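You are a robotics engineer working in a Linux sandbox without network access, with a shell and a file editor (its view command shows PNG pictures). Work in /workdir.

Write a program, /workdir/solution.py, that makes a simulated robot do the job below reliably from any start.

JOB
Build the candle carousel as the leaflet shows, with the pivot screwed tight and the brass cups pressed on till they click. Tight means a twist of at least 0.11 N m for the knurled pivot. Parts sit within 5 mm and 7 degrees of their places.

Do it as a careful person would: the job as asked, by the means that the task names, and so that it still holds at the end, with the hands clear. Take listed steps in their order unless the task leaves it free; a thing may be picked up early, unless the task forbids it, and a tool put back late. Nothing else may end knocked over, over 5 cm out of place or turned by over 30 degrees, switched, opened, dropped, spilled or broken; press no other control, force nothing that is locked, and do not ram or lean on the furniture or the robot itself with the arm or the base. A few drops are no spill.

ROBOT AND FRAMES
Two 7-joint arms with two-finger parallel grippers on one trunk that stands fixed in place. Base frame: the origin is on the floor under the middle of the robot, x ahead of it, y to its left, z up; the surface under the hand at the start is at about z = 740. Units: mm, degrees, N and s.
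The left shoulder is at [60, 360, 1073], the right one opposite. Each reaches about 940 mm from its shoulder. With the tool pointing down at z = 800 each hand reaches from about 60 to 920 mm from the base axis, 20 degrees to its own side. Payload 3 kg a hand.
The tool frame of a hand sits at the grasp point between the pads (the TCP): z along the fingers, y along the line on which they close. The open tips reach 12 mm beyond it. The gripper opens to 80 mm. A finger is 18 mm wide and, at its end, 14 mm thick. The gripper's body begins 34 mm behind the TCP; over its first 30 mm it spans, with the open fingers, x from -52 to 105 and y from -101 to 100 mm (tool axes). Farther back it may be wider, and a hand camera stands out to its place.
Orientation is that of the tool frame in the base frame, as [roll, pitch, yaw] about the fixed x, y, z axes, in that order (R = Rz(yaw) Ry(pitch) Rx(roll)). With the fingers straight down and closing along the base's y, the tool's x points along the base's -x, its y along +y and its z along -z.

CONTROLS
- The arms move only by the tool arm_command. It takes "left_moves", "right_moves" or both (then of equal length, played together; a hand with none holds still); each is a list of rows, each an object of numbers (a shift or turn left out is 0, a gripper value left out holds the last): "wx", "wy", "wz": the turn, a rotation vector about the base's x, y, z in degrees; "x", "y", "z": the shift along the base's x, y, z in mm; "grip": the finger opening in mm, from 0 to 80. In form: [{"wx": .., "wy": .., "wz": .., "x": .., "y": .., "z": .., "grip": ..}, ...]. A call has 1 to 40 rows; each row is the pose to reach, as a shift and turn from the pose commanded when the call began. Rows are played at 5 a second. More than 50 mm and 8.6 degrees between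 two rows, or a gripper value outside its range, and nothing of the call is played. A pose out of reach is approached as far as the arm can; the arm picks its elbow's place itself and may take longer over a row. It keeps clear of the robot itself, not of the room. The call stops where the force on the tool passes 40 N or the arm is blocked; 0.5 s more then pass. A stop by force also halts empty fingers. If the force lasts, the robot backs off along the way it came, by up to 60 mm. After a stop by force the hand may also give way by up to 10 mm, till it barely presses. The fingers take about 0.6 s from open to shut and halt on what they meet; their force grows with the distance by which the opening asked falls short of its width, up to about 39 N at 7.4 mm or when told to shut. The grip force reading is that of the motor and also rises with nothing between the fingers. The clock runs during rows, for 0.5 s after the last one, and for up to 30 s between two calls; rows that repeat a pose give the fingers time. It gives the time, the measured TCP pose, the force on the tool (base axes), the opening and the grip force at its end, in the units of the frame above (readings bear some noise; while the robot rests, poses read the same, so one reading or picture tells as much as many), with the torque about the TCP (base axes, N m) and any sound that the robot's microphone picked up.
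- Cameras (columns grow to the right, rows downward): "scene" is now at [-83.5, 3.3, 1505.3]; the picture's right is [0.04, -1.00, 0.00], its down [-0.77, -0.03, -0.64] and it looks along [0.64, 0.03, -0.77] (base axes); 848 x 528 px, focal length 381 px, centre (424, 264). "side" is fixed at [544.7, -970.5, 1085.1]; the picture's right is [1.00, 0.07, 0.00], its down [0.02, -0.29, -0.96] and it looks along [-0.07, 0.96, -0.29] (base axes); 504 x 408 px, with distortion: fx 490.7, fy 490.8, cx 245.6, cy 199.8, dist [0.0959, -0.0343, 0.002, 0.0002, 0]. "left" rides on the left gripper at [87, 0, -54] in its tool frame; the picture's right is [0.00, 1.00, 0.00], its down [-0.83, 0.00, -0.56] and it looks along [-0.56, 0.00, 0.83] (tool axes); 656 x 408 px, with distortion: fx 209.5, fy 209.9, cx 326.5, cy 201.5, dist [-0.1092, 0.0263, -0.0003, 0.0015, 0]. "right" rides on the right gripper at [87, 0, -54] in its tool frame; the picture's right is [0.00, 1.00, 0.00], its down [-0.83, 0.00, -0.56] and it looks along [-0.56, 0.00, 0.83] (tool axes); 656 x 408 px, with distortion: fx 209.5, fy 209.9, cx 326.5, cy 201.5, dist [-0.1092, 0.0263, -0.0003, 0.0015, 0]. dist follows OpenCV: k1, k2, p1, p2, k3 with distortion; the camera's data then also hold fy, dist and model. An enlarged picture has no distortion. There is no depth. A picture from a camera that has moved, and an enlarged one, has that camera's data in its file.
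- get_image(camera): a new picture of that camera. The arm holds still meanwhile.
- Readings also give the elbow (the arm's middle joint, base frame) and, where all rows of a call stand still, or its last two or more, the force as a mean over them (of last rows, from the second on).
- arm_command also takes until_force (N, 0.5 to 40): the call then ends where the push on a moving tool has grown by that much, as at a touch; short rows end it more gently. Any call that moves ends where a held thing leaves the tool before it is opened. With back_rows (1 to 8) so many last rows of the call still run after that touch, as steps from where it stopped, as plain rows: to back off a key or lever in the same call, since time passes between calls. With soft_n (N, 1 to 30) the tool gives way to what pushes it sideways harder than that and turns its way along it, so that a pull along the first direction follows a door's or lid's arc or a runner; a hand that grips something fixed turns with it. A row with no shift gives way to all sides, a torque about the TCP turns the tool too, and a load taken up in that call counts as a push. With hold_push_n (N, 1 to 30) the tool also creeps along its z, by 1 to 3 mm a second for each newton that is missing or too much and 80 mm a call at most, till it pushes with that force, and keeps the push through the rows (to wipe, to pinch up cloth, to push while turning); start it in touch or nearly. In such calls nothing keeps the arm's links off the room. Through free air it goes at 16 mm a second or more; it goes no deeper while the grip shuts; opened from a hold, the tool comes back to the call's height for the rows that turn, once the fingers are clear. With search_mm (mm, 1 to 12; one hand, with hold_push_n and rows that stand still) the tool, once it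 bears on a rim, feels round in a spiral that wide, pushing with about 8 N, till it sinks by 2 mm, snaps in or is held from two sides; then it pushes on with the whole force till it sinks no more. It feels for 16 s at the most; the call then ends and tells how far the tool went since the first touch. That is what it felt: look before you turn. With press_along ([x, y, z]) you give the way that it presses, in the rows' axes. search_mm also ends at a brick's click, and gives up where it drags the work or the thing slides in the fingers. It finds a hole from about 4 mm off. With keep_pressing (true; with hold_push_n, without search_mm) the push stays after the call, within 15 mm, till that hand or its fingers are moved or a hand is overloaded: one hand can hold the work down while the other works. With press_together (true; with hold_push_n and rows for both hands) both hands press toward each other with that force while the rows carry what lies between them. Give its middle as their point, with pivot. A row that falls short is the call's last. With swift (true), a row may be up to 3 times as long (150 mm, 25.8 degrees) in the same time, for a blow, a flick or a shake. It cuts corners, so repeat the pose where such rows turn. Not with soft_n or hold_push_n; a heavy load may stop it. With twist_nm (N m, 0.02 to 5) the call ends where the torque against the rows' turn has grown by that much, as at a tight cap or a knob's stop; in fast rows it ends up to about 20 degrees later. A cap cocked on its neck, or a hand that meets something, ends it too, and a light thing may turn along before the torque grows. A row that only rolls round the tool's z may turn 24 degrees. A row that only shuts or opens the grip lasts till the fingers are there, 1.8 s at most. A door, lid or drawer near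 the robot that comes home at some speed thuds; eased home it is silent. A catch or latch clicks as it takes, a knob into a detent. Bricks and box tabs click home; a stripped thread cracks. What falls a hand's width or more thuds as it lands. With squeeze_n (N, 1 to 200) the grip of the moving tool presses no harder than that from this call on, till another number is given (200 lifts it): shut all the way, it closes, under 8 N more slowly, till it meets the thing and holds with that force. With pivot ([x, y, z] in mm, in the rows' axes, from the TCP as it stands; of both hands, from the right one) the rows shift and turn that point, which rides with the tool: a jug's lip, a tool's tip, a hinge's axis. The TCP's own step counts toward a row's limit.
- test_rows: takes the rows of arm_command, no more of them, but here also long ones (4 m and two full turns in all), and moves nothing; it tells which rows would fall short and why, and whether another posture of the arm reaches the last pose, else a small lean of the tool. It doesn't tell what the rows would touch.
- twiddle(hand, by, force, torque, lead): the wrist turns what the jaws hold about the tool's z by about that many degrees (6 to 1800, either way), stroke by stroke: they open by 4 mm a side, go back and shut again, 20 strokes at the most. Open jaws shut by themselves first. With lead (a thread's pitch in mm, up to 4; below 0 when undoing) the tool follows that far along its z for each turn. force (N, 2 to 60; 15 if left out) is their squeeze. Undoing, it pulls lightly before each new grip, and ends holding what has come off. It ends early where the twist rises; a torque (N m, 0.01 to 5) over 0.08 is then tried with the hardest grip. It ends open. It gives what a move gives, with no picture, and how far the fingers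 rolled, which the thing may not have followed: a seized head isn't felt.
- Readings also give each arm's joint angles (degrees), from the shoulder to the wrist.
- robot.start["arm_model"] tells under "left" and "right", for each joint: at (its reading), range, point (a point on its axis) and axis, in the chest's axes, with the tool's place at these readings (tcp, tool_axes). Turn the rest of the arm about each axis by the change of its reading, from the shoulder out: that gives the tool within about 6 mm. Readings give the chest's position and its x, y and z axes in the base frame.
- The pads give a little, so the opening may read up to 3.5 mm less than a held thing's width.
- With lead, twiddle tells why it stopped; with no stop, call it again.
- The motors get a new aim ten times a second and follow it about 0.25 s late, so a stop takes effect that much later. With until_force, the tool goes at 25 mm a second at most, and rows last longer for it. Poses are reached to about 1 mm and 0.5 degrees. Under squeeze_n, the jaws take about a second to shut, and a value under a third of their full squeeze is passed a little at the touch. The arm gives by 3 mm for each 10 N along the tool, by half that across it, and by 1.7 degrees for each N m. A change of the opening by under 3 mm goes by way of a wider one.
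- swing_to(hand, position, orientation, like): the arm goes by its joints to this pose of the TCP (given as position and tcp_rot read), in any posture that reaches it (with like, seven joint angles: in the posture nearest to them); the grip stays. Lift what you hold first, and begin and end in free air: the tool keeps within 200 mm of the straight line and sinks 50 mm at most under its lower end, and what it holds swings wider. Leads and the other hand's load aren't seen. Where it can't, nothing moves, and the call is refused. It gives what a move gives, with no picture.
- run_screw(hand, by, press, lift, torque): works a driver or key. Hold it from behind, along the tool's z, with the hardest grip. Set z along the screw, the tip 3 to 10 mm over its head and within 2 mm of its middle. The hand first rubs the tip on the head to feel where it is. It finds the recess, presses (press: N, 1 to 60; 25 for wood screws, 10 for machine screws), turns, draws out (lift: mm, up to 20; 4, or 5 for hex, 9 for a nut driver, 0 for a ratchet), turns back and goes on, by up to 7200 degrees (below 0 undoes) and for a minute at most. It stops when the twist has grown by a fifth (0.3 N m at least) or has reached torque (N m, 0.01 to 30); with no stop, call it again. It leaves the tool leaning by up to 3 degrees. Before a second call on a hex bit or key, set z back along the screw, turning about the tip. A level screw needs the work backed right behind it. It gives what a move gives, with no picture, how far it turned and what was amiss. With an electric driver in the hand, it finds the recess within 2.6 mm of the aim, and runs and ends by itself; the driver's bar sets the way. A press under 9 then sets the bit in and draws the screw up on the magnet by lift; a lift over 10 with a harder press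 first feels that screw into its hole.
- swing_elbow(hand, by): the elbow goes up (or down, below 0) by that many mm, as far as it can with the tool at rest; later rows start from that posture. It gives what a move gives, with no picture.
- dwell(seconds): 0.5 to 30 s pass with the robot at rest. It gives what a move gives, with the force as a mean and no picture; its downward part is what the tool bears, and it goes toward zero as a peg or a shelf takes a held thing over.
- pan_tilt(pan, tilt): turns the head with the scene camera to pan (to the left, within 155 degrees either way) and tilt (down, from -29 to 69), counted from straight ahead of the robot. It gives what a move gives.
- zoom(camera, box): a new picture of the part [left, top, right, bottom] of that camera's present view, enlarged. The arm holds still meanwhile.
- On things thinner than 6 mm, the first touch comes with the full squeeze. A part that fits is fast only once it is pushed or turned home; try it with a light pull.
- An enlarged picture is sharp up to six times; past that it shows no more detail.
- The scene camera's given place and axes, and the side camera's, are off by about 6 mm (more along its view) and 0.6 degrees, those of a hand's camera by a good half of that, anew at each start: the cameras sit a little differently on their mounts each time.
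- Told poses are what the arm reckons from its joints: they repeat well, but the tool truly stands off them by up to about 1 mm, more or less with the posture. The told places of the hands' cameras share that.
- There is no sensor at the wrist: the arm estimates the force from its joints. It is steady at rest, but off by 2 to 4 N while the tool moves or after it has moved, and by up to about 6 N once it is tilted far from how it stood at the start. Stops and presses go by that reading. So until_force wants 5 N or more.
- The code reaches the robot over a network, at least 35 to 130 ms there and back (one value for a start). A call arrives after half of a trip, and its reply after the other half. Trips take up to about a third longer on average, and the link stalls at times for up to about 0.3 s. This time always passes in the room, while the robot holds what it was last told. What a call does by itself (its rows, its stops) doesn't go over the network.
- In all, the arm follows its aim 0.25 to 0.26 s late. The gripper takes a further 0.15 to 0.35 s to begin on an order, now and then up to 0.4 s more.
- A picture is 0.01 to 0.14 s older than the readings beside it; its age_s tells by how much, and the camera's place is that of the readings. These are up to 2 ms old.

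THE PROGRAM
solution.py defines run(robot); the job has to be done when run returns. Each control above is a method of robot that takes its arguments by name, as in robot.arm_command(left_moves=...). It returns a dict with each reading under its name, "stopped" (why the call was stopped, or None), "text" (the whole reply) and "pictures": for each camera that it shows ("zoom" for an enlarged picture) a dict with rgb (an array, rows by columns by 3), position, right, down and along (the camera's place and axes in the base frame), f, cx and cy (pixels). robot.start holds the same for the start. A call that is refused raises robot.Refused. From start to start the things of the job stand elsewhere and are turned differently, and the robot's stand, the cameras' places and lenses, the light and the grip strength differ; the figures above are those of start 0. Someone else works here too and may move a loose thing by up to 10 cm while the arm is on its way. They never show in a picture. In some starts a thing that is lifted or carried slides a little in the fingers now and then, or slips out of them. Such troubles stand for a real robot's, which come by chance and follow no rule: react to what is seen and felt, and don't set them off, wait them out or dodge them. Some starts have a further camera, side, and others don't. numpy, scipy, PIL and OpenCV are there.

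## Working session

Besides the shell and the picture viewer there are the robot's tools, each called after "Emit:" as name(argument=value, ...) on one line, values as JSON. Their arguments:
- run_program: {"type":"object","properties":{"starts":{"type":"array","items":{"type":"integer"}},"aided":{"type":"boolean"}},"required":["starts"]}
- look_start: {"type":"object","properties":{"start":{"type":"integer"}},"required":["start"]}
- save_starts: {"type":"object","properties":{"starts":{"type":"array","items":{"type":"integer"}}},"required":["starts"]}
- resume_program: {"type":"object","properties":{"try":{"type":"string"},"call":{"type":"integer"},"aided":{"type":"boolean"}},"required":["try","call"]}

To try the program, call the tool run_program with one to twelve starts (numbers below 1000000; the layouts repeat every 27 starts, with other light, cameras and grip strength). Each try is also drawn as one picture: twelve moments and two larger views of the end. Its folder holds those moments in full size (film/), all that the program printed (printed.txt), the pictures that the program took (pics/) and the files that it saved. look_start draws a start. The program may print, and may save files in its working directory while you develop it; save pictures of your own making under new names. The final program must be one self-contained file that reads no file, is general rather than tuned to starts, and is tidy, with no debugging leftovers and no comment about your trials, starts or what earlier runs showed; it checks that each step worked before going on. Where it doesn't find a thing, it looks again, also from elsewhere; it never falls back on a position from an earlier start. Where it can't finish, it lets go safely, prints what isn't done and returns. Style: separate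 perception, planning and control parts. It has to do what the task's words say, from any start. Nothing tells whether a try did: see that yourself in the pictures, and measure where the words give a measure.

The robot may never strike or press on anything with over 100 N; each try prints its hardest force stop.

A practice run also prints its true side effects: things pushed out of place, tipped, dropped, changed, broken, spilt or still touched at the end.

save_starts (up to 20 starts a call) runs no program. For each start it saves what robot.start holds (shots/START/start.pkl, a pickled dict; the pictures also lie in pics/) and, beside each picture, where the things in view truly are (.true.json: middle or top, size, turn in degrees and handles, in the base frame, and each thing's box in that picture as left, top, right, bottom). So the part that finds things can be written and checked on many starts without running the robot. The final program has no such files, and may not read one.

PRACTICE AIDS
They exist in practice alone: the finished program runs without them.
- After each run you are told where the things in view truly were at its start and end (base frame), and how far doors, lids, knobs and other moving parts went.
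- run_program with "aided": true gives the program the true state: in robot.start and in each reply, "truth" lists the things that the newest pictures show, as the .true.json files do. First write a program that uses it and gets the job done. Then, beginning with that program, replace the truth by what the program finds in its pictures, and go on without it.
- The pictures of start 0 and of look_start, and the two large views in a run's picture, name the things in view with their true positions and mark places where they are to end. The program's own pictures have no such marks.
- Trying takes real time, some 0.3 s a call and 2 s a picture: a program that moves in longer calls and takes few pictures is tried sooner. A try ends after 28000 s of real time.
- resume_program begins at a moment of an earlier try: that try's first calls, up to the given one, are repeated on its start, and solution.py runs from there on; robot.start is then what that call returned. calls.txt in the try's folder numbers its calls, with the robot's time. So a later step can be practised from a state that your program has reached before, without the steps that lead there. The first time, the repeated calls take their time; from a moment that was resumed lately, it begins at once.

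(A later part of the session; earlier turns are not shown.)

```bash
cd /workdir/dev; cat src/i_job.py
```

```text
# ======================================================================================
# The job
# ======================================================================================

THREAD_START = 4.0    # how high the pivot stands on the stud before it is screwed down
JERK = 7.0            # how far the knob is twisted at a time
FREE_AIR = 1100.0     # the height from which an arm may swing freely
NUDGES = [(0, 0), (0, 0), (1.2, 0), (-1.2, 0), (0, 1.2), (0, -1.2), (2.4, 0), (-2.4, 0)]


class Builder:
    """Builds the carousel step by step."""

    def __init__(self, robot):
        self.rig = Rig(robot)
        self.arms = list(self.rig.arms.values())
        self.eyes = self.scene = self.planner = None
        self.bound_for_seat = False   # else the part in hand is to be laid down and taken anew
        self.tight = False

    # ---- the leaflet's steps

    def build(self):
        self.prepare()
        self.fill(PIVOT)
        self.persist(self.run_pivot_down)
        self.persist(self.tighten_pivot)
        for kind in (CUP, TEALIGHT, TURNTABLE, CACTUS, HUB, VANE):
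            self.fill(kind)
        for kind in self.audit():
            self.fill(kind)

    def undone(self):
        if not self.scene:
            return ["the whole carousel"]
        counts = {kind.name: len(self.scene.free_seats(kind)) for kind in KINDS}
        return [f"{count} x {name}" for name, count in counts.items() if count] + ["tightening the pivot"] * (not self.tight)

    def persist(self, step, tries=5):
        """Does a step, and after a mishap does it again."""
        for left in reversed(range(tries)):
            try:
                return step()
            except Mishap as mishap:
                if not left:
                    raise
                print(f"trying again: {mishap}")

    def prepare(self):
        """Clears the view, finds the base, tunes the cameras on it and takes stock of the parts."""
        for arm in self.arms:
            with contextlib.suppress(Mishap):
                arm.glide(shift(max(0, FREE_AIR - arm.aim[2, 3]) * Z) @ arm.aim, grip=80)
            try:
                arm.straighten()
            except Mishap:
                arm.play(sweep(arm, arm.aim, arm.rest))
        self.eyes = Eyes(self.rig)
        self.scene = self.eyes.scene
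        self.planner = Planner(self.arms, self.scene)
        for arm in self.arms:
            heights = iter(range(200, 300, 20))
            self.persist(lambda: self.calibrate(arm, next(heights)))
            self.park(arm)
        self.eyes.calibrate_head()
        self.eyes.find_leaflet()
        self.search(KINDS)

    def calibrate(self, arm, height):
        self.view_from_above(arm, self.scene.base.pose[:3, 3], height)
        self.eyes.calibrate_hand(arm)

    def fill(self, kind):
        """Brings a part of this kind to each of its seats."""
        for _ in range(4 * len(self.scene.seats_of(kind)) + 6):
            if not self.scene.free_seats(kind):
                return
            self.persist(lambda: self.move_part(kind), 8)
        raise Mishap(f"not every {kind.name} could be brought to its seat")

    def audit(self):
        """Looks the carousel over with each hand. Returns the kinds of the parts that have left their seats."""
        scene = self.scene
        unseen = [seat for seat in scene.seats if seat.shape in (TEALIGHT, CACTUS, VANE)]
        for arm, side in itertools.product(sorted(self.arms, key=lambda arm: arm.pose[2, 3]), (0, 100, -100)):
            if unseen:
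                with contextlib.suppress(Mishap):
                    self.view_from_above(arm, scene.base.centre + side * Y, 290)
                    self.eyes.measure_holders(arm, scene.seats_of(HUB)[0])
                    unseen = [seat for seat in unseen if not self.eyes.confirm(arm.side, seat)]
        for seat in unseen:
            seat.filled = False
        return list(dict.fromkeys(seat.shape for seat in unseen))

    def move_part(self, kind):
        """Makes one move toward seating a part of this kind."""
        arm = next((arm for arm in self.arms if arm.load), None) or self.fetch(kind)
        if not arm:
            return
        self.check_load(arm)
        seen = self.eyes.measure_load(arm) or arm.load.shape is not VANE
        put = self.planner.unloading(arm, self.bound_for_seat and arm.snug and seen)
        if not put:
            self.planner.daring = min(self.planner.daring + 1, 3)
            raise Mishap(f"there is no place for the {arm.load.shape.name} as it is held")
        with self.watching(put.pose):
            (self.insert if isinstance(put.body, Seat) else self.lay_down)(arm, put)
        self.planner.daring = 0

    @contextlib.contextmanager
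    def watching(self, pose):
        """Makes the planner shun a pose of the tool if the work there goes wrong."""
        try:
            yield
        except Mishap:
            self.planner.shunned.append(pose)
            raise

    # ---- getting about

    def travel(self, arm, goal, opening=None, rest=3):
        """Takes the hand over everything to a pose, with the other arm out of the way."""
        for other in self.arms:
            if other is not arm or arm.stalled or self.planner.needs_unwinding(arm, goal):
                self.park(other)
        self.follow_route(arm, goal, opening, rest)

    def follow_route(self, arm, goal, opening=None, rest=0):
        rows = self.planner.route(arm, goal, opening or arm.opening)
        if not rows:
            raise Mishap(f"the {arm.side} hand has no free way")
        # The arm sets its elbow for a whole call at once, and far out if the hand is to lean steeply in it.
        for _, leg in itertools.groupby(rows + [goal] * rest, key=lambda pose: pose[2, 2] > -0.6):
            arm.play(list(leg), opening)
        if rest:
            arm.settle()

    def park(self, arm):
        """Takes an arm to its place of rest: the last of the way by its joints, if it is wound up or cramped."""
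        if max(gap(arm.aim, arm.rest)) > 5:
            cramped = self.planner.cramped(arm)
            try:
                self.follow_route(arm, arm.outlook if cramped else arm.rest)
            except Mishap:
                if arm.pose[2, 3] < FREE_AIR:
                    with contextlib.suppress(Mishap):
                        arm.glide(shift((FREE_AIR - arm.aim[2, 3]) * Z) @ arm.aim, 100)
            if cramped or arm.stalled or arm.askew:
                arm.straighten()

    def view_from_above(self, arm, point, height):
        """Holds the hand's camera over a point, looking out from the shoulder."""
        shoulder = arm.kinematics.shoulder
        bearing, distance = heading(point - shoulder), norm((point - shoulder)[:2])
        place = moved(turn(bearing * Z), (np.clip(distance - 20, 260, 720), 0, 0)) + (*shoulder[:2], point[2] + height)
        self.travel(arm, pinch(place, bearing), 80, rest=4)

    def search(self, kinds):
        """Looks for missing parts: with the scene camera, then with the hands over each part of the table."""
        for arm in self.arms:
            self.park(arm)
        for cell in (*self.eyes.survey()[:4], *self.eyes.cells()):
            if all(self.scene.missing(kind) <= 0 for kind in kinds):
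                return
            arm = min(self.arms, key=lambda arm: norm(arm.kinematics.shoulder - cell))
            with contextlib.suppress(Mishap):
                self.view_from_above(arm, cell, 280)
                self.eyes.inspect(arm.side, cell, 0.75 * Eyes.CELL)

    # ---- taking a part

    def fetch(self, kind):
        """Takes a loose part of this kind, or one that is in the way, after a last look from close by.

        Returns the arm that holds it, or None if the missing parts turn out to be on their seats.
        """
        scene, planner, studied = self.scene, self.planner, None
        if not scene.loose_of(kind):
            self.search([kind])
        for looks in range(8):
            planner.resolve = max(1.0, 2.0 * (looks - 1))
            studied = studied if studied in scene.loose else None
            parts = [studied] if studied else scene.loose_of(kind)
            if not scene.free_seats(kind):
                return None
            if not parts:
                raise Mishap(f"no {kind.name} is to be seen")
            if kind is CACTUS and not studied:
                self.offer_hole(parts)
            move = planner.next_move(parts, kind) or planner.daring > 1 and planner.clearing_move(parts)
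            if not move:
                planner.daring = min(planner.daring + 1, 3)
                self.look_closer(parts)
                break
            arm, pick = move.arm, move.pick
            distance, angle = gap(arm.aim, backed(pick.pose))
            with self.watching(pick.pose):
                if studied and distance < 35 and angle < 25:
                    self.take(move)
                    return arm
                self.travel(arm, backed(pick.pose), pick.opening)
            studied = self.find_again(arm, pick.body)
        raise Mishap(f"no {kind.name} can be grasped")

    def find_again(self, arm, part):
        """The part as the hand's camera shows it now, there or close by; or None."""
        place = part.centre
        for radius in (75, 150):
            self.eyes.inspect(arm.side, place, radius)
            near = [other for other in self.scene.loose_of(part.shape) if norm(other.centre - place) < 25]
            if near:
                part = min(near, key=lambda other: norm(other.centre - place))
                self.eyes.study(arm.side, part)
                return part
        return None

    def look_closer(self, parts):
        """Looks afresh at parts for which no grasp was found."""
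        for part in parts:
            arm = min(self.arms, key=lambda arm: norm(arm.kinematics.shoulder - part.centre))
            self.view_from_above(arm, part.centre, 170)
            if part in self.scene.loose:
                self.scene.loose.remove(part)
            self.find_again(arm, part)

    def take(self, move):
        arm, pose, part = move.arm, move.pick.pose, move.pick.body
        kind = part.shape
        try:
            if abs(arm.opening - move.pick.opening) > 2:
                arm.grip(move.pick.opening)
            arm.play(steps(arm.aim, backed(pose, 45), 20, 6) + steps(backed(pose, 45), backed(pose, 22), 12, 6))
            arm.glide(pose, 25, rest=1, until_force=12)
            arm.grip(0, squeeze_n=200)
            arm.load, arm.load_width = Body(kind, inverse(move.grasp.hold)), move.grasp.width
            arm.load_lay = inverse(pose) @ nearest_likeness(part, pose @ arm.load.pose)
            if not arm.holding:
                raise Mishap(f"the fingers missed the {kind.name}")
        except Mishap:
            self.let_go(arm, move.pick.opening)
            self.find_again(arm, part)
            raise
        self.scene.loose.remove(part)
        self.bound_for_seat, self.planner.resolve = isinstance(move.put.body, Seat), 1.0
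        arm.play([shift(z * Z) @ pose for z in (3, 8, 15, 24, 35, 45, 45, 45)])

    def check_load(self, arm):
        """If the part has left the fingers, looks where it went."""
        if not arm.holding:
            name, arm.load = arm.load.shape.name, None
            arm.glide(shift(40 * Z) @ arm.aim, rest=4)
            self.eyes.inspect(arm.side, arm.pose[:3, 3], 150)
            raise Mishap(f"the {name} slipped out of the fingers")

    def let_go(self, arm, opening):
        arm.load = None
        arm.grip(opening)
        arm.play([backed(arm.aim, distance) for distance in (5, 14, 26, 40, HOVER, HOVER, HOVER)])

    # ---- setting a part down

    def lay_down(self, arm, put):
        """Lays the load on a free spot, to be taken again with another grasp or by the other arm."""
        kind = arm.load.shape
        self.travel(arm, shift(30 * Z) @ put.pose, rest=0)
        arm.glide(shift(5 * Z) @ put.pose, 50, until_force=12)
        self.lower(arm, put.pose, (2.5, 0.5, -1), 0.8)
        part = Body(kind, arm.pose @ arm.load.pose)
        self.let_go(arm, put.opening)
        self.scene.loose.append(part)
        self.find_again(arm, part)

    def insert(self, arm, put):
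        """Lines the load up with its seat by sight, lowers it by feel, lets go and checks that it sits."""
        seat, kind = put.body, arm.load.shape
        above = shift((kind.depth + 7) * Z)
        seat.offset = seat.place @ shift(THREAD_START * (kind is PIVOT) * Z)
        self.travel(arm, shift((kind.depth + 22) * Z) @ put.pose)
        for nudge in NUDGES:
            for _ in range(4):
                self.check_load(arm)
                self.eyes.measure_load(arm)
                self.eyes.measure_holders(arm, seat.holder)
                goal = nearest_likeness(seat, arm.pose @ arm.load.pose) @ inverse(arm.load.pose)
                goal = shift(moved(turn(heading(goal[:3, 1]) * Z), (nudge[1], nudge[0], 0))) @ goal
                if max(gap(put.pose, goal)) > 9:
                    raise Mishap(f"the {kind.name} or its seat has moved")
                arm.settle()
                distance, angle = gap(arm.aim, above @ goal)
                arm.glide(above @ goal, 40, rest=2)
                if distance < 3 and angle < 2:
                    break
            if self.push_home(arm, kind, goal):
                break
            arm.glide(above @ goal, 30, rest=2)
        else:
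            self.bound_for_seat = False
            raise Mishap(f"the {kind.name} doesn't go onto its seat")
        part = Body(kind, arm.pose @ arm.load.pose)
        self.let_go(arm, put.opening)
        seat.filled = True
        if kind is not CUP and not self.sits(arm, seat):
            seat.filled = False
            self.scene.loose.append(part)
            self.find_again(arm, part)
        if not seat.filled:
            raise Mishap(f"the {kind.name} doesn't sit right")
        print(f"a {kind.name} is in place")

    def sits(self, arm, seat):
        """Whether a part is seen on its seat: from where the hand is, or else from above."""
        self.eyes.measure_holders(arm, seat.holder)
        if self.eyes.confirm(arm.side, seat):
            return True
        self.view_from_above(arm, seat.pose[:3, 3], 200)
        self.eyes.measure_holders(arm, seat.holder)
        return self.eyes.confirm(arm.side, seat)

    def push_home(self, arm, kind, goal):
        """Lowers the load onto its seat. Returns whether it was felt to stop there; for a cup, whether it clicked."""
        if kind is CUP:
            return self.lower(arm, goal, [kind.depth + 1, *np.arange(3, -11, -2.0)], 11, "snap")
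        self.lower(arm, goal, [kind.depth + 1, kind.depth - 1.5, *np.arange(kind.depth - 4, 2, -7), 1, -1, -2.5, -4], 1.8)
        return abs(arm.pose[2, 3] - goal[2, 3]) < 2.3

    @staticmethod
    def lower(arm, goal, heights, lag, sound=None):
        """Steps down through heights over a goal till the arm is held back by `lag` mm or a sound is heard.

        The push is then eased off. Returns whether the sound was heard.
        """
        heard = False
        for height in heights:
            text = arm.glide(shift(height * Z) @ goal, 15, rest=1)["text"]
            heard = any(line.startswith("heard") and sound in line for line in text.split("\n") if sound)
            if heard or arm.pose[2, 3] - arm.aim[2, 3] > lag:
                break
        held_back = arm.pose[2, 3] - arm.aim[2, 3]
        if held_back > 0.6:
            arm.glide(shift((held_back - 0.3) * Z) @ arm.aim, 20)
        return heard

    # ---- turning seated parts

    def take_hold(self, seat, grasps, angle):
        """Puts open fingers round a seated part. Returns the arm and as much of the angle as it can turn."""
        for share in (1, 1 / 2, 1 / 4):
            plan = self.planner.turning(seat, grasps, share * angle)
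            if plan:
                break
        else:
            raise Mishap(f"no hand can turn the {seat.shape.name}")
        arm, pose = plan
        with self.watching(pose):
            self.travel(arm, backed(pose), grasps[0].width + PICK_GAP)
            before = seat.pose[:3, 3]
            self.eyes.measure_holders(arm, seat)
            pose = shift(seat.pose[:3, 3] - before) @ pose
            arm.glide(backed(pose, 45), 60)
            arm.glide(pose, 25, rest=1, until_force=12)
        return arm, share * angle

    def run_pivot_down(self):
        """Twirls the pivot by its needle, so lightly that the needle slips once the knob is down."""
        pivot = self.scene.seats_of(PIVOT)[0]
        arm, angle = self.take_hold(pivot, PIVOT.grasps[:1], -240)
        start = arm.aim
        for _ in range(int(np.ceil(5 * 360 / -angle))):
            arm.grip(0, squeeze_n=15)
            arm.circle(start[:3, 3], angle, 20, sink=1)
            arm.grip(PIVOT.grasps[0].width + PICK_GAP)
            arm.circle(start[:3, 3], -angle, 20, sink=-1)
        self.let_go(arm, 40)
        pivot.offset = pivot.place
        if not self.sits(arm, pivot):
            raise Mishap("the pivot hasn't run down its thread")

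    def tighten_pivot(self):
        """Twists the knurled knob in jerks till the base is dragged round on its mat or the knurl forces the pads apart.

        Either takes well over the twist asked for, and shows more surely than the wrist's torque does.
        """
        pivot, base = self.scene.seats_of(PIVOT)[0], self.scene.base
        drags = []
        for _ in range(8):
            arm, angle = self.take_hold(pivot, KNOB_GRASPS, -10 * JERK)
            try:
                arm.grip(0, squeeze_n=200)
                self.eyes.measure_holders(arm, base)
                narrowest = arm.opening
                for _ in range(int(-angle / JERK)):
                    before = base.pose
                    arm.circle(moved(arm.aim, PAD_MIDDLE * Z), -JERK, JERK)
                    self.eyes.measure_holders(arm, base)
                    narrowest = min(narrowest, arm.opening)
                    drags.append(-heading((inverse(before) @ base.pose)[:3, 0]))
                    if drags[-1] > 1.5 or sum(drags[-6:]) > 4 or arm.opening > narrowest + 1.3:
                        self.tight = True
                        print("the pivot is tight")
                        return
            finally:
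                self.let_go(arm, KNOB_GRASPS[0].width + PICK_GAP)
        raise Mishap("the pivot doesn't get tight")

    def offer_hole(self, parts):
        """Turns the turntable on by a hole if that brings a free one within better reach."""
        turntable = self.scene.seats_of(TURNTABLE)[0]
        left = self.planner.best_spin(parts)[1]
        while left:
            arm, angle = self.take_hold(turntable, PIN_GRASPS, left)
            start = arm.aim
            try:
                arm.grip(0, squeeze_n=20)
                arm.circle(moved(turntable.pose, 140 * Z), angle, 7)
            finally:
                turntable.offset = turntable.offset @ turn(turn_of(arm.aim @ inverse(start))[2] * Z)
                self.let_go(arm, PIN_GRASPS[0].width + PICK_GAP)
            self.eyes.measure_holders(arm, turntable)
            left -= angle

    # ---- the end

    def withdraw(self):
        """Lays down what a hand still holds and takes both hands clear."""
        for arm in self.arms if self.planner else ():
            with contextlib.suppress(Mishap):
                put = arm.holding and self.planner.unloading(arm, on_seat=False)
                if put:
                    self.lay_down(arm, put)
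            with contextlib.suppress(Mishap):
                self.persist(lambda: self.park(arm), 2)


def run(robot):
    builder = Builder(robot)
    try:
        builder.build()
    except Mishap as mishap:
        print(f"giving up: {mishap}")
    builder.withdraw()
    undone = builder.undone()
    print("not done: " + ", ".join(undone) if undone else "the carousel is built")
```

```bash
cd /workdir/dev; cat src/b_kit.py; cat dbg.py
```

```text
# ======================================================================================
# Shapes of the kit, its tray and the robot. A part's z points up when it is built in,
# and its origin is the point that comes to rest on its seat.
# ======================================================================================

TABLE_LEVEL, BASE_HEIGHT, TRAY_HEIGHT = 740.0, 18.0, 9.0
PEGS = ring(83, 0, 4, first=45)
FIGURE_HOLES = ring(35, 9, 3)
VANE_HOLES = ring(19, 16, 6, first=30)
RACK_HOLES = np.array([(-165 + 52 * i, 305.3, 3.6) for i in range(6)], float)
STANDS = np.array([(75, -190 - 70 * i, -2) for i in range(3)], float)
DOWN = frame(np.diag([-1.0, 1, -1]))
PAD_MIDDLE = 3.25
ROUND = 15


def pinch(point, yaw=0, pitch=0, depth=PAD_MIDDLE):
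    """The tool's pose that has `point` between the pads; a positive pitch lifts the camera's side."""
    return shift(point) @ turn(yaw * Z) @ turn(pitch * Y) @ DOWN @ shift(-depth * Z)


@dataclass(eq=False)
class Grasp:
    """One way to hold a part."""
    hold: np.ndarray    # the tool's pose in the part's frame
    width: float        # between the pads
    dislike: float = 0.0
    firm: bool = True   # else it serves only to lay the part down elsewhere


@dataclass(eq=False)
class Kind(Shape):
    """A part of the kit."""
    name: str
    solids: list
    marks: list
    colour: str     # the material by which it is spotted
    rests: list     # (roll, pitch) in which it may lie, and how likely that is
    lies: list      # how it may be laid down: (roll, pitch, from how high it is let go, the roll at which it settles)
    repeat: int     # it is the same again after this turn about its z
    grasps: list
    depth: float    # how far it sinks into its seat or onto it

    def __post_init__(self):
        super().__init__(self.name, self.solids, self.marks)


def vane_blade():
    outline = [(34.2, 6), (86.1, 21.95), (95, 16.95), (98, 0)]
    plate = [(x, side * y, z) for x, y in outline for side in (1, -1) for z in (-0.85, 0.85)]
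    return Solid(moved(shift(VANE_AXIS) @ turn(28 * X), plate), "pink")


def hub_marks(z, normal):
    squares = [ring(8.1 / np.sqrt(2), z, 4, hole[:2], heading(hole) + 45) for hole in VANE_HOLES]
    return [Mark(points, normal, "walnut") for points in squares + [ring(5.1, z, 24)]]


def top_grasps(height, width, yaws=(0,)):
    """Grasps across the axis. A pitched pad's corner reaches lower, so it holds a little higher up."""
    return [Grasp(pinch((height + min(abs(pitch), 30) / 18) * Z, yaw, pitch), width, abs(pitch) / 50)
            for yaw in yaws for pitch in PITCHES]


def righting_grasps(height, width, yaws=(0,), pitches=range(75, 320, 15)):
    """Grasps across the axis of a part that lies on its side or upside down."""
    return [Grasp(pinch(height * Z, yaw, pitch, 7), width, 2) for yaw in yaws for pitch in pitches]


def pivot_grasps():
    return [Grasp(pinch(48.5 * Z), 6)] + [
        Grasp(pinch(height * Z, 0, pitch, depth), 6, 0.3 + abs(pitch) / 50 + depth / 20)
        for height in (50, 40, 32) for pitch in (*PITCHES[1:], 72, 78, 84, 98, 120) for depth in (3, 8)]


def cactus_grasps():
    """The hand has to lean away from the turntable's column, with its camera on the far side.

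    Where the camera would look along the figure, it can't tell well enough how that lies in the hand.
    """
    pitches = -33, -39, -46, -53, -60, -20, 0, 30, 42, 50, 58, 70, 78, 94, 120, -94, -108, -122
    return [Grasp(pinch(30 * Z, 0, pitch, depth), 16.5, abs(pitch + 38) / 80 + depth / 20, firm=pitch < 40)
            for pitch in pitches for depth in (3, 7)] + [Grasp(pinch(33 * Z, 0, 50, 9.5), 16.5, 3, firm=False)]


def vane_grasps():
    """Grasps on either pair of the arm's faces and, where those are out of reach, on the blade or the peg."""
    on_arm = [Grasp(turn(roll * X, VANE_AXIS) @ pinch((x, 0, z), yaw, pitch), 7.8,
                    abs(pitch) / 50 + (22 - x) / 30 + (z - 8) ** 2 / 12 + abs(roll) / 30)
              for roll in (0, 90, -90, 180) for x, z in ((22, 8), (22, 9.75), (22, 11.5), (13, 9.75), (4, 9.75))
              for yaw in (0, 180) for pitch in PITCHES]
    on_peg = [Grasp(turn(roll * X, -12 * Z) @ pinch(-12 * Z, yaw, 0, depth), 5.6, 5 + depth / 10, firm=False)
              for roll in range(90, 271, 15) for yaw in (90, -90) for depth in (5, 11)]
    from_afar = [Grasp(pinch((31, 0, 13), 0, pitch), 7.8, 3) for pitch in (36, 44, 52, 60)]
    on_blade = [Grasp(turn(28 * X, VANE_AXIS) @ pinch((x, 0, 4.25), 0, pitch, 8), 0.615 * x - 5, 6, firm=False)
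                for x in (46, 56) for pitch in (0, 12, 24, 36, 48)]
    return on_arm + from_afar + on_blade + on_peg


BASE = Shape("base", [lathe([(108.5, -BASE_HEIGHT), (109.9, -16.5), (109.9, -3), (106.9, 0)], "walnut", sides=96),
                      lathe([(3, 0), (3, 10.5), (1.9, 11.6)], "steel", sides=16)]
             + [lathe([(2.9, 0), (2.9, 4.2), (1.6, 5.5)], "brass", peg[:2], 16) for peg in PEGS])
TRAY = Shape("tray", [box((-195, 125), (-430, 430), (-BASE_HEIGHT - TRAY_HEIGHT, -BASE_HEIGHT), "pine")])
TABLE = Shape("table", [box((-240, 570), (-650, 650), (-90, -BASE_HEIGHT - TRAY_HEIGHT))])
WALL = Shape("wall", [box((-900, 900), (650, 900), (-500, 1200))])
RACK = Shape("rack", [box((-179, 109), ys, (-BASE_HEIGHT, 3.6), "white") for ys in ((293, 317), (337.5, 341.7))],
             [Mark(ring(5, hole[2], 4, hole[:2], 45), Z, "white") for hole in RACK_HOLES])
STAND = Shape("stand", [lathe([(13, -16), (13, -0.7), (12.3, 0)], "white")], [Mark(ring(3.55, 0, 16), Z, "white")])
LEAFLET = Shape("leaflet", [Solid([(x + back, y, z) for x, z in ((0, 0), (140, 262))
                                   for y in (-210, 210) for back in (0, 3)], "white"),
                            Solid([(x, y, z) for x, z in ((4, 0), (144, 262), (200, 0)) for y in (-150, 150)])])

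UPRIGHT = 0, 0, 0.5, 0
PITCHES = 0, 12, -12, 24, -24, 36, -33, 48, 60
VANE_AXIS = 4.25 * Z
PIN_GRASPS = top_grasps(140, 8, range(0, 120, 20))

CUP = Kind(
    "cup", [lathe([(12, 0), (12, 7.2)], "brass", sides=24), lathe([(20.95, 7.1), (23.2, 17.2), (22.5, 18)], "brass")],
    [Mark(ring(21.2, 17.8, 40), Z, "brass"), Mark(ring(23.2, 17.1, 40), Z, "brass", hole=False),
     Mark(ring(19.65, 11, 40), Z, "brass", hole=False, sunk=7),
     Mark(ring(20.6, 7, 40), -Z, "brass", hole=False), Mark(ring(11.7, 0, 24), -Z, "brass", hole=False)],
    colour="brass", rests=[(0, 0, 1), (17, 0, 0.95), (35, 0, 0.9), (180, 0, 0.7), (78, 0, 0.6)],
    lies=[UPRIGHT, (70, 0, 2, 0), (90, 0, 2, 0)], repeat=ROUND,
    grasps=top_grasps(16, 46.4) + righting_grasps(10, 45), depth=5.5)
PIVOT = Kind(
    "pivot", [lathe([(12, 0), (12.9, 2), (12.9, 14), (12, 16)], "brass", sides=24),
              lathe([(3, 16), (3, 71), (0.5, 78)], "steel", sides=16)], [],
    colour="brass", rests=[(0, 0, 1), (90, 0, 0.8), (101, 0, 0.8), (62, 0, 0.7), (20, 0, 0.7)],
    lies=[UPRIGHT, (95, 0, 1, 95)], repeat=ROUND, grasps=pivot_grasps(), depth=7.6)
TEALIGHT = Kind(
    "tealight", [lathe([(18, 0), (18.9, 1), (18.9, 15.7)], "tin")],
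    [Mark(ring(18.7, 15.8, 32), Z, "pink", hole=False), Mark(ring(17.6, 0, 32), -Z, "pink", hole=False)],
    colour="pink", rests=[(0, 0, 1), (14, 0, 0.95), (28, 0, 0.9), (90, 0, 0.7)],
    lies=[UPRIGHT, (30, 0, 1, 0), (90, 0, 0.5, 90)], repeat=ROUND,
    grasps=top_grasps(18, 37.8) + righting_grasps(6, 37.8), depth=7)
TURNTABLE = Kind(
    "turntable", [lathe([(49.3, 0), (50, 0.7), (50, 8.2), (49.3, 9)], "pine", sides=64),
                  lathe([(7.9, 9), (7.9, 124)], "pine", sides=24),
                  lathe([(7.9, 123.6), (10.9, 127.5), (10.9, 128)], "pine", sides=24),
                  lathe([(3.95, 128), (3.95, 146.8), (2.7, 148)], "pine", sides=16)],
    [Mark(ring(3.4, 8.1, 16, hole[:2]), Z, "pine") for hole in FIGURE_HOLES],
    colour="pine", rests=[(0, 0, 1), (108, 0, 0.8)], lies=[UPRIGHT], repeat=120,
    grasps=PIN_GRASPS + righting_grasps(90, 15.8, range(0, 120, 15), (55, 70, 85)), depth=62)
CACTUS = Kind(
    "cactus", [lathe([(2, -8), (3, -7), (3, 0)], "pine", sides=16),
               lathe([(7.35, 0), (9.45, 12.2)], "clay", sides=24),
               lathe([(6.9, 12), (8.25, 18), (8.25, 36.7), (6.3, 42), (1, 43.5)], "green", sides=20)], [],
    colour="green", rests=[(0, 0, 1), (92, 0, 0.95), (15, 0, 0.8), (72, 0, 0.8), (108, 0, 0.8), (50, 0, 0.75)],
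    lies=[(94, 0, 1, 94), (78, 0, 1, 94)], repeat=ROUND, grasps=cactus_grasps(), depth=8)
HUB = Kind(
    "hub", [lathe([(27.2, 0), (28, 0.8), (28, 15.2), (27.2, 16)], "walnut", sides=48)],
    hub_marks(16, Z) + hub_marks(0, -Z),
    colour="walnut", rests=[(0, 0, 1), (14, 0, 0.95), (30, 0, 0.9), (90, 0, 0.7)], lies=[UPRIGHT],
    repeat=60, grasps=top_grasps(12.5, 56, range(0, 60, 15)), depth=20)
VANE = Kind(
    "vane", [box((-2.8, 2.8), (-2.8, 2.8), (-14, 0), "pink"),
             box((-4.8, 36.8), (-3.9, 3.9), (0, 8.5), "pink"), vane_blade()], [],
    colour="pink", rests=[(-31, 9, 1), (0, 4, 0.95), (-55, 0, 0.95), (-88, -9, 0.95), (150, 2, 0.93), (95, -9, 0.9)],
    lies=[(-10, 9, 0.5, -31), (0, 9, 0.5, -31), (-40, 9, 5, -31), (-58, 9, 10, -31), (-64, 9, 4, -31), (-68, 9, 2, -31),
          (20, 6, 4, -31), (20, 0, 36, -31), (12, 0, 45, -31), (-100, -9, 4, -88), (100, -9, 4, 95), (170, 2, 1, 150)],
    repeat=360, grasps=vane_grasps(), depth=14)
DISC = Shape("disc", TURNTABLE.solids[:1])
KNOB_GRASPS = [Grasp(pinch(14 * Z, 0, pitch), 26, abs(pitch - 36) / 10) for pitch in (36, 35, 38)]
KINDS = TURNTABLE, HUB, CUP, PIVOT, CACTUS, TEALIGHT, VANE


def finger(side, opening):
    """One finger's pad, tip, slant and root, in the tool frame."""
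    def piece(stuff, *levels):
        return Solid([(sign * half, side * (opening / 2 + y), z)
                      for z, half, *ys in levels for y in ys for sign in (1, -1)], stuff)
    tip = (-5.5, 8.7), (8.6, 8.7), (10.7, 7.5), (12, 5)
    return [piece("rubber", *[(*level, 0.05, 9.2) for level in tip]),
            piece("grey", *[(*level, 9.2, 14.4) for level in tip]),
            piece("grey", (-5.5, 8.7, 7.65, 15.65), (-22.5, 10.35, 17.55, 25.3)),
            piece("grey", (-22.5, 10.35, 17.55, 25.3), (-42, 10.35, 17.55, 25.3)),
            piece(None, (-19.5, 10.5, 14.5, 20.5), (-31, 10.5, 8, 20.5), (-42, 10.5, 8, 20.5))]


HAND_BODY = [
    Solid([(sx * x, sy * y, z) for z, x, y in ((-35, 17, 96), (-42, 21, 102), (-75, 27, 103), (-122, 32, 103))
           for sx in (1, -1) for sy in (1, -1)]),
    box((-52, -27), (-17, 17), (-82, -47)),
    Solid([(x, y, z + dz) for x, z in ((20, -97), (94, -65)) for y in (-6, 6) for dz in (-8, 8)]),
    Solid(moved(shift((94.3, 0, -64.8)) @ turn(-34 * Y), list(itertools.product((-13, 13), repeat=3)))),
    Solid(moved(turn(-55 * Z), list(itertools.product((30, 92), (-22, 22), (-142, -107))))),
    lathe([(45, -107), (45, -260)], sides=12)]
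PILLAR = Shape("pillar", [lathe([(110, -340), (110, 110)], sides=12)])
LIMB = Shape("limb", [lathe([(40, -65), (72, -25), (72, 125), (40, 165)], sides=10)])


@functools.lru_cache(maxsize=64)
def hand_shape(opening):
    return Shape("hand", finger(1, opening) + finger(-1, opening) + HAND_BODY)
"""development wrapper: logs to log.txt, saves views"""
import os; os.environ['OPENBLAS_NUM_THREADS']='1'
import sys,time,pickle,traceback,shutil
import sol
from sol import *
cv2.setNumThreads(1)
np.set_printoptions(precision=1,suppress=True,linewidth=200)
from PIL import Image
G={}
def log(*a):
    with open('log.txt','a') as f: print(f"{G['rig'].reading['time']:.0f}s #{G['n']} c{time.process_time():.0f}",*a,file=f)
def rpy(T): return Rotation.from_matrix(T[:3,:3]).as_euler('xyz',degrees=True)
def ps(T): return f"{T[:3,3]} t{angle_between(T[:3,2],Z):.1f} y{heading(T[:3,0]):.1f}"
def tp(T): l,y=lean_and_yaw(T); return f"{T[:3,3].round()} lean{norm(l):.0f} yaw{y:.0f}"
def overlay(view,bodies,others=()):
    im=np.clip(view.rgb,0,255).astype(np.uint8)
    for b in bodies:
        if not view.contains(view.pixels(b.points)).any(): continue
        e=expected_edges(b,view,view.hiding(b,[*bodies,*others]))
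        if len(e.points)<2: continue
        lim=max(1,.5*view.scale(b.centre)); measure_edges(e,view,2.5*lim)
        for p,o,w in zip(e.pixels,e.offsets,e.weights):
            q=np.round(p).astype(int); cv2.rectangle(im,tuple(map(int,q)),tuple(map(int,q+[1,0])),(0,255,0) if abs(o)<lim and w>.18 else (0,0,255),-1)
    return im
def wrapm(cls,name,after=None,before=None):
    f=getattr(cls,name); static=isinstance(cls.__dict__[name],staticmethod)
    def g(*a,**k):
        m=before(*a,**k) if before else None
        r=f(*a,**k)
        if after: after(r,m,*a,**k)
        return r
    setattr(cls,name,staticmethod(g) if static else g)
def truth(name): return [(t['centre'],t['yaw'],t['tilt']) for t in G['rig'].reading.get('truth',[]) if t['name'].endswith({'cactus':'figure'}.get(name,name))]
def near(b):
    t=truth(b.shape.name); return min(t,key=lambda t:norm(t[0]-b.centre)) if t else ''
def snap(tag):
    b=G['b']; rig=b.rig; robot,rig.robot=rig.robot,None; L=rig.lenses; rig.lenses={k:{**v,'rgb':np.zeros(v['rgb'].shape[:2]+(0,))} for k,v in L.items()}
    class P(pickle.Pickler):
        def persistent_id(s,o): return o.name.upper() if isinstance(o,Shape) and getattr(sol,o.name.upper(),None) is o else None 
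    os.makedirs('snap',exist_ok=True)
    with open(f"snap/{G['n']}_{tag}.pkl",'wb') as f: P(f).dump(b)
    rig.robot=robot; rig.lenses=L
def unsnap(f):
    class U(pickle.Unpickler):
        def persistent_load(s,p): return getattr(sol,p)
    b=U(open(f,'rb')).load()
    for a in b.arms: a.kinematics.sense=np.sign(a.kinematics.axes[0,2]); a.__dict__.setdefault('stalled',False); a.__dict__.setdefault('load_lay',a.load.pose if a.load else np.eye(4)); k=a.kinematics; k.left=np.cross(Z,k.tool[:3,3]-k.shoulder)
    b.planner and (b.planner.__dict__.setdefault('onward',{}),b.planner.__dict__.setdefault('daring',0),b.planner.__dict__.setdefault('resolve',1),b.scene.__dict__.setdefault('rack',b.scene.holders[0]))
    if b.scene and not hasattr(b.scene.base,'riders'):
        for s in [b.scene.base,*b.scene.seats]: s.riders=[r for r in b.scene.seats if r.holder is s]
    return b
def install():
    def call(r,m,rig,name,**a):
        if name=='test_rows': return
        G['n']+=1
        if name in('zoom','get_image'): return
        ex=[l for l in r['text'].split('\n') if l.startswith(('heard','stopped')) or 'reach' in l]
        h='left' if 'left_moves' in a else 'right'; arm=rig.arms[h]
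        if ex: log('  !!',h,ex,arm.pose[:3,3],arm.joints,arm.opening)
        G['trace'].append(f"{arm.pose[2,3]-G['z0']:.1f}/{r[h+'_ft_force'][2]:.0f}"+('*' if ex else ''))
    wrapm(Rig,'call',call)
    def look(r,m,rig,name,p): r.n=G['n']; G['view']=r
    wrapm(Rig,'look',look)
    def mv(r,m,pl,parts,seats,**k): log('plan',parts[0].shape.name,len(parts),r and f"{r.arm.side} cost {r.cost:.1f} pick {tp(r.pick.pose)} {r.pick.cost:.1f} put {tp(r.put.pose)} {r.put.cost:.1f} {'' if isinstance(r.put.body,Seat) else 'ASIDE'}")
    wrapm(Planner,'next_move',mv)
    wrapm(Eyes,'study',lambda r,m,e,c,p:log(' study',p.shape.name,p.centre,rpy(p.pose),f"{agreement(p,[G['view']],e.scene.things())[0]:.2f} moved",np.array(gap(m,p.pose)),near(p)),lambda e,c,p:(snap('study'),p.pose)[1])
    def insp(r,m,e,c,*a):
        new=[f'+{p.shape.name}{p.centre.round()}t{angle_between(p.pose[:3,2],Z):.0f}' for p in e.scene.loose if p not in m]+[f'-{p.shape.name}{p.centre.round()}' for p in m if p not in e.scene.loose]
        if new: log(' inspect',c,*new)
    wrapm(Eyes,'inspect',insp,lambda e,*a:(setattr(e,'args',a),snap('inspect'),list(e.scene.loose))[2])
    wrapm(Eyes,'survey',lambda r,m,e:log('survey missing',{k.name:e.scene.missing(k) for k in KINDS if e.scene.missing(k)}))
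    def ml(r,m,e,arm):
        d=arm.load.pose@inverse(m); log(' load',arm.load.shape.name,f"w{arm.opening} {agreement(Body(arm.load.shape,arm.pose@arm.load.pose),[G['view']],(),.35)[0]:.2f} d",arm.load.pose[:3,3]-m[:3,3],turn_of(d))
    wrapm(Eyes,'measure_load',ml,lambda e,arm:(snap('load'),arm.load.pose)[1])
    def mh(r,m,e,arm,seat):
        s=seat if getattr(seat.shape,'repeat',0) in(60,120) else e.scene.base
        o=e.scene.things()+([Body(arm.load.shape,arm.pose@arm.load.pose)] if arm.load else [])
        log(' holder',s.shape.name,ps(s.pose),'%.2f/%.0f'%agreement(s.assembly(),[G['view']],[x for x in o if x is not s and x not in s.fixtures()]),s.offset[:3,3] if s.holder else '','Tz',G['rig'].reading[arm.side+'_torque'][2],arm.opening)
    wrapm(Eyes,'measure_holders',mh,lambda e,arm,seat:(setattr(e,'args',(arm,seat)),snap('holders')))
    wrapm(Eyes,'confirm',lambda r,m,e,c,seat,*a:log(' confirm',seat.shape.name,r,seat.centre,near(seat)),lambda e,*a:(setattr(e,'args',a),snap('confirm')))
    wrapm(Eyes,'calibrate_hand',lambda r,m,e,arm:log('cal',arm.side,e.rig.corrections[arm.side][:3,3],turn_of(e.rig.corrections[arm.side]),ps(e.scene.base.pose),100*e.rig.balances[arm.side]))
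    wrapm(Eyes,'find_leaflet',lambda r,m,e:log('leaflet',ps(inverse(e.scene.origin)@e.scene.leaflet.pose),'%.2f'%agreement(e.scene.leaflet,[G['view']])[0],'head',e.rig.corrections['scene'][:3,3],turn_of(e.rig.corrections['scene'])),lambda e:snap('leaflet'))
    wrapm(Builder,'lower',lambda r,m,*a:log(' lower',*G['trace'],r),lambda arm,goal,*a:G.update(trace=[],z0=goal[2,3]))
    wrapm(Builder,'travel',lambda r,m,b,arm,goal,*a,**k:max(gap(arm.pose,goal))>2 and k.get('rest',1) and log(' travel off',np.array(gap(arm.pose,goal)),arm.joints))
    for n in('move_part','run_pivot_down','tighten_pivot'): wrapm(Builder,n,None,lambda *a:snap('step'))
    def pr(*a):
        log('>>',*a)
        if 'in place' not in a[0]: print(f"{G['rig'].reading['time']:.0f}",str(a[0])[:150])
    sol.print=pr
    init=Builder.__init__
    def binit(b,robot):
        if G.get('resume'):
            o=unsnap(G['resume']); b.__dict__.update(o.__dict__); b.rig.robot=robot; b.prepare=lambda:None
            b.rig.reading.update({k:v for k,v in robot.start.items() if k in b.rig.reading}); G['n']=int(os.path.basename(G['resume']).split('_')[0])
            del b.prepare; Builder.prepare=lambda b:None
            if G.get('down'): Builder.run_pivot_down=lambda b:None
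            if b.tight: Builder.run_pivot_down=Builder.tighten_pivot=lambda b:None
        else: init(b,robot)
        G.update(b=b,rig=b.rig)
    Builder.__init__=binit
def mosaic(b,k):
    """one sharp picture of the whole table from the scene camera, for offline tests"""
    rig=b.rig; L=rig.lenses['scene']; v=View(L,Standpoint(told_pose(L))); snap('mosaic')
    px=v.pixels(moved(b.scene.origin,list(itertools.product((-270,300),(-600,600),(-27,80))))); lo=np.clip(px.min(0),0,v.size); hi=np.clip(px.max(0),0,v.size)
    big=cv2.resize(L['rgb'],None,fx=6,fy=6,interpolation=cv2.INTER_CUBIC); K=lambda p,s=1:np.array([[p['f']*s,0,p['cx']*s-.5],[0,p['f']*s,p['cy']*s-.5],[0,0,1]])
    for x in np.arange(lo[0],hi[0]-10,150):
        for y in np.arange(lo[1],hi[1]-5,92):
            x,y=min(x,v.size[0]-154),min(y,v.size[1]-96)
            p=rig.robot.zoom(camera='scene',box=[x,y,x+154,y+96])['pictures']['zoom']
            H=K(L,6)@told_pose(L)[:3,:3].T@told_pose(p)[:3,:3]@np.linalg.inv(K(p))
            cv2.warpPerspective(p['rgb'],H,big.shape[1::-1],big,cv2.INTER_CUBIC,cv2.BORDER_TRANSPARENT)
    cv2.imwrite('mosaic.png',big); pickle.dump(rig.robot.start.get('truth'),open('truth.pkl','wb'))
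def go(robot,only_prepare=False,resume=None,until=None,down=True):
    G.update(down=down,n=0,trace=[],z0=0,resume=resume); install(); t=time.time()
    if only_prepare: Builder.build=Builder.prepare; Builder.undone=lambda b:[]; Builder.search=mosaic
    if until:
        fill=Builder.fill
        def f(b,kind):
            if kind.name==until: raise Mishap('until')
            fill(b,kind)
        Builder.fill=f
    try: sol.run(robot)
    except Exception: print(traceback.format_exc()[-200:]); log(traceback.format_exc()[-600:])
    snap('end'); print(f'real {time.time()-t:.0f} cpu {time.process_time():.0f}')
```

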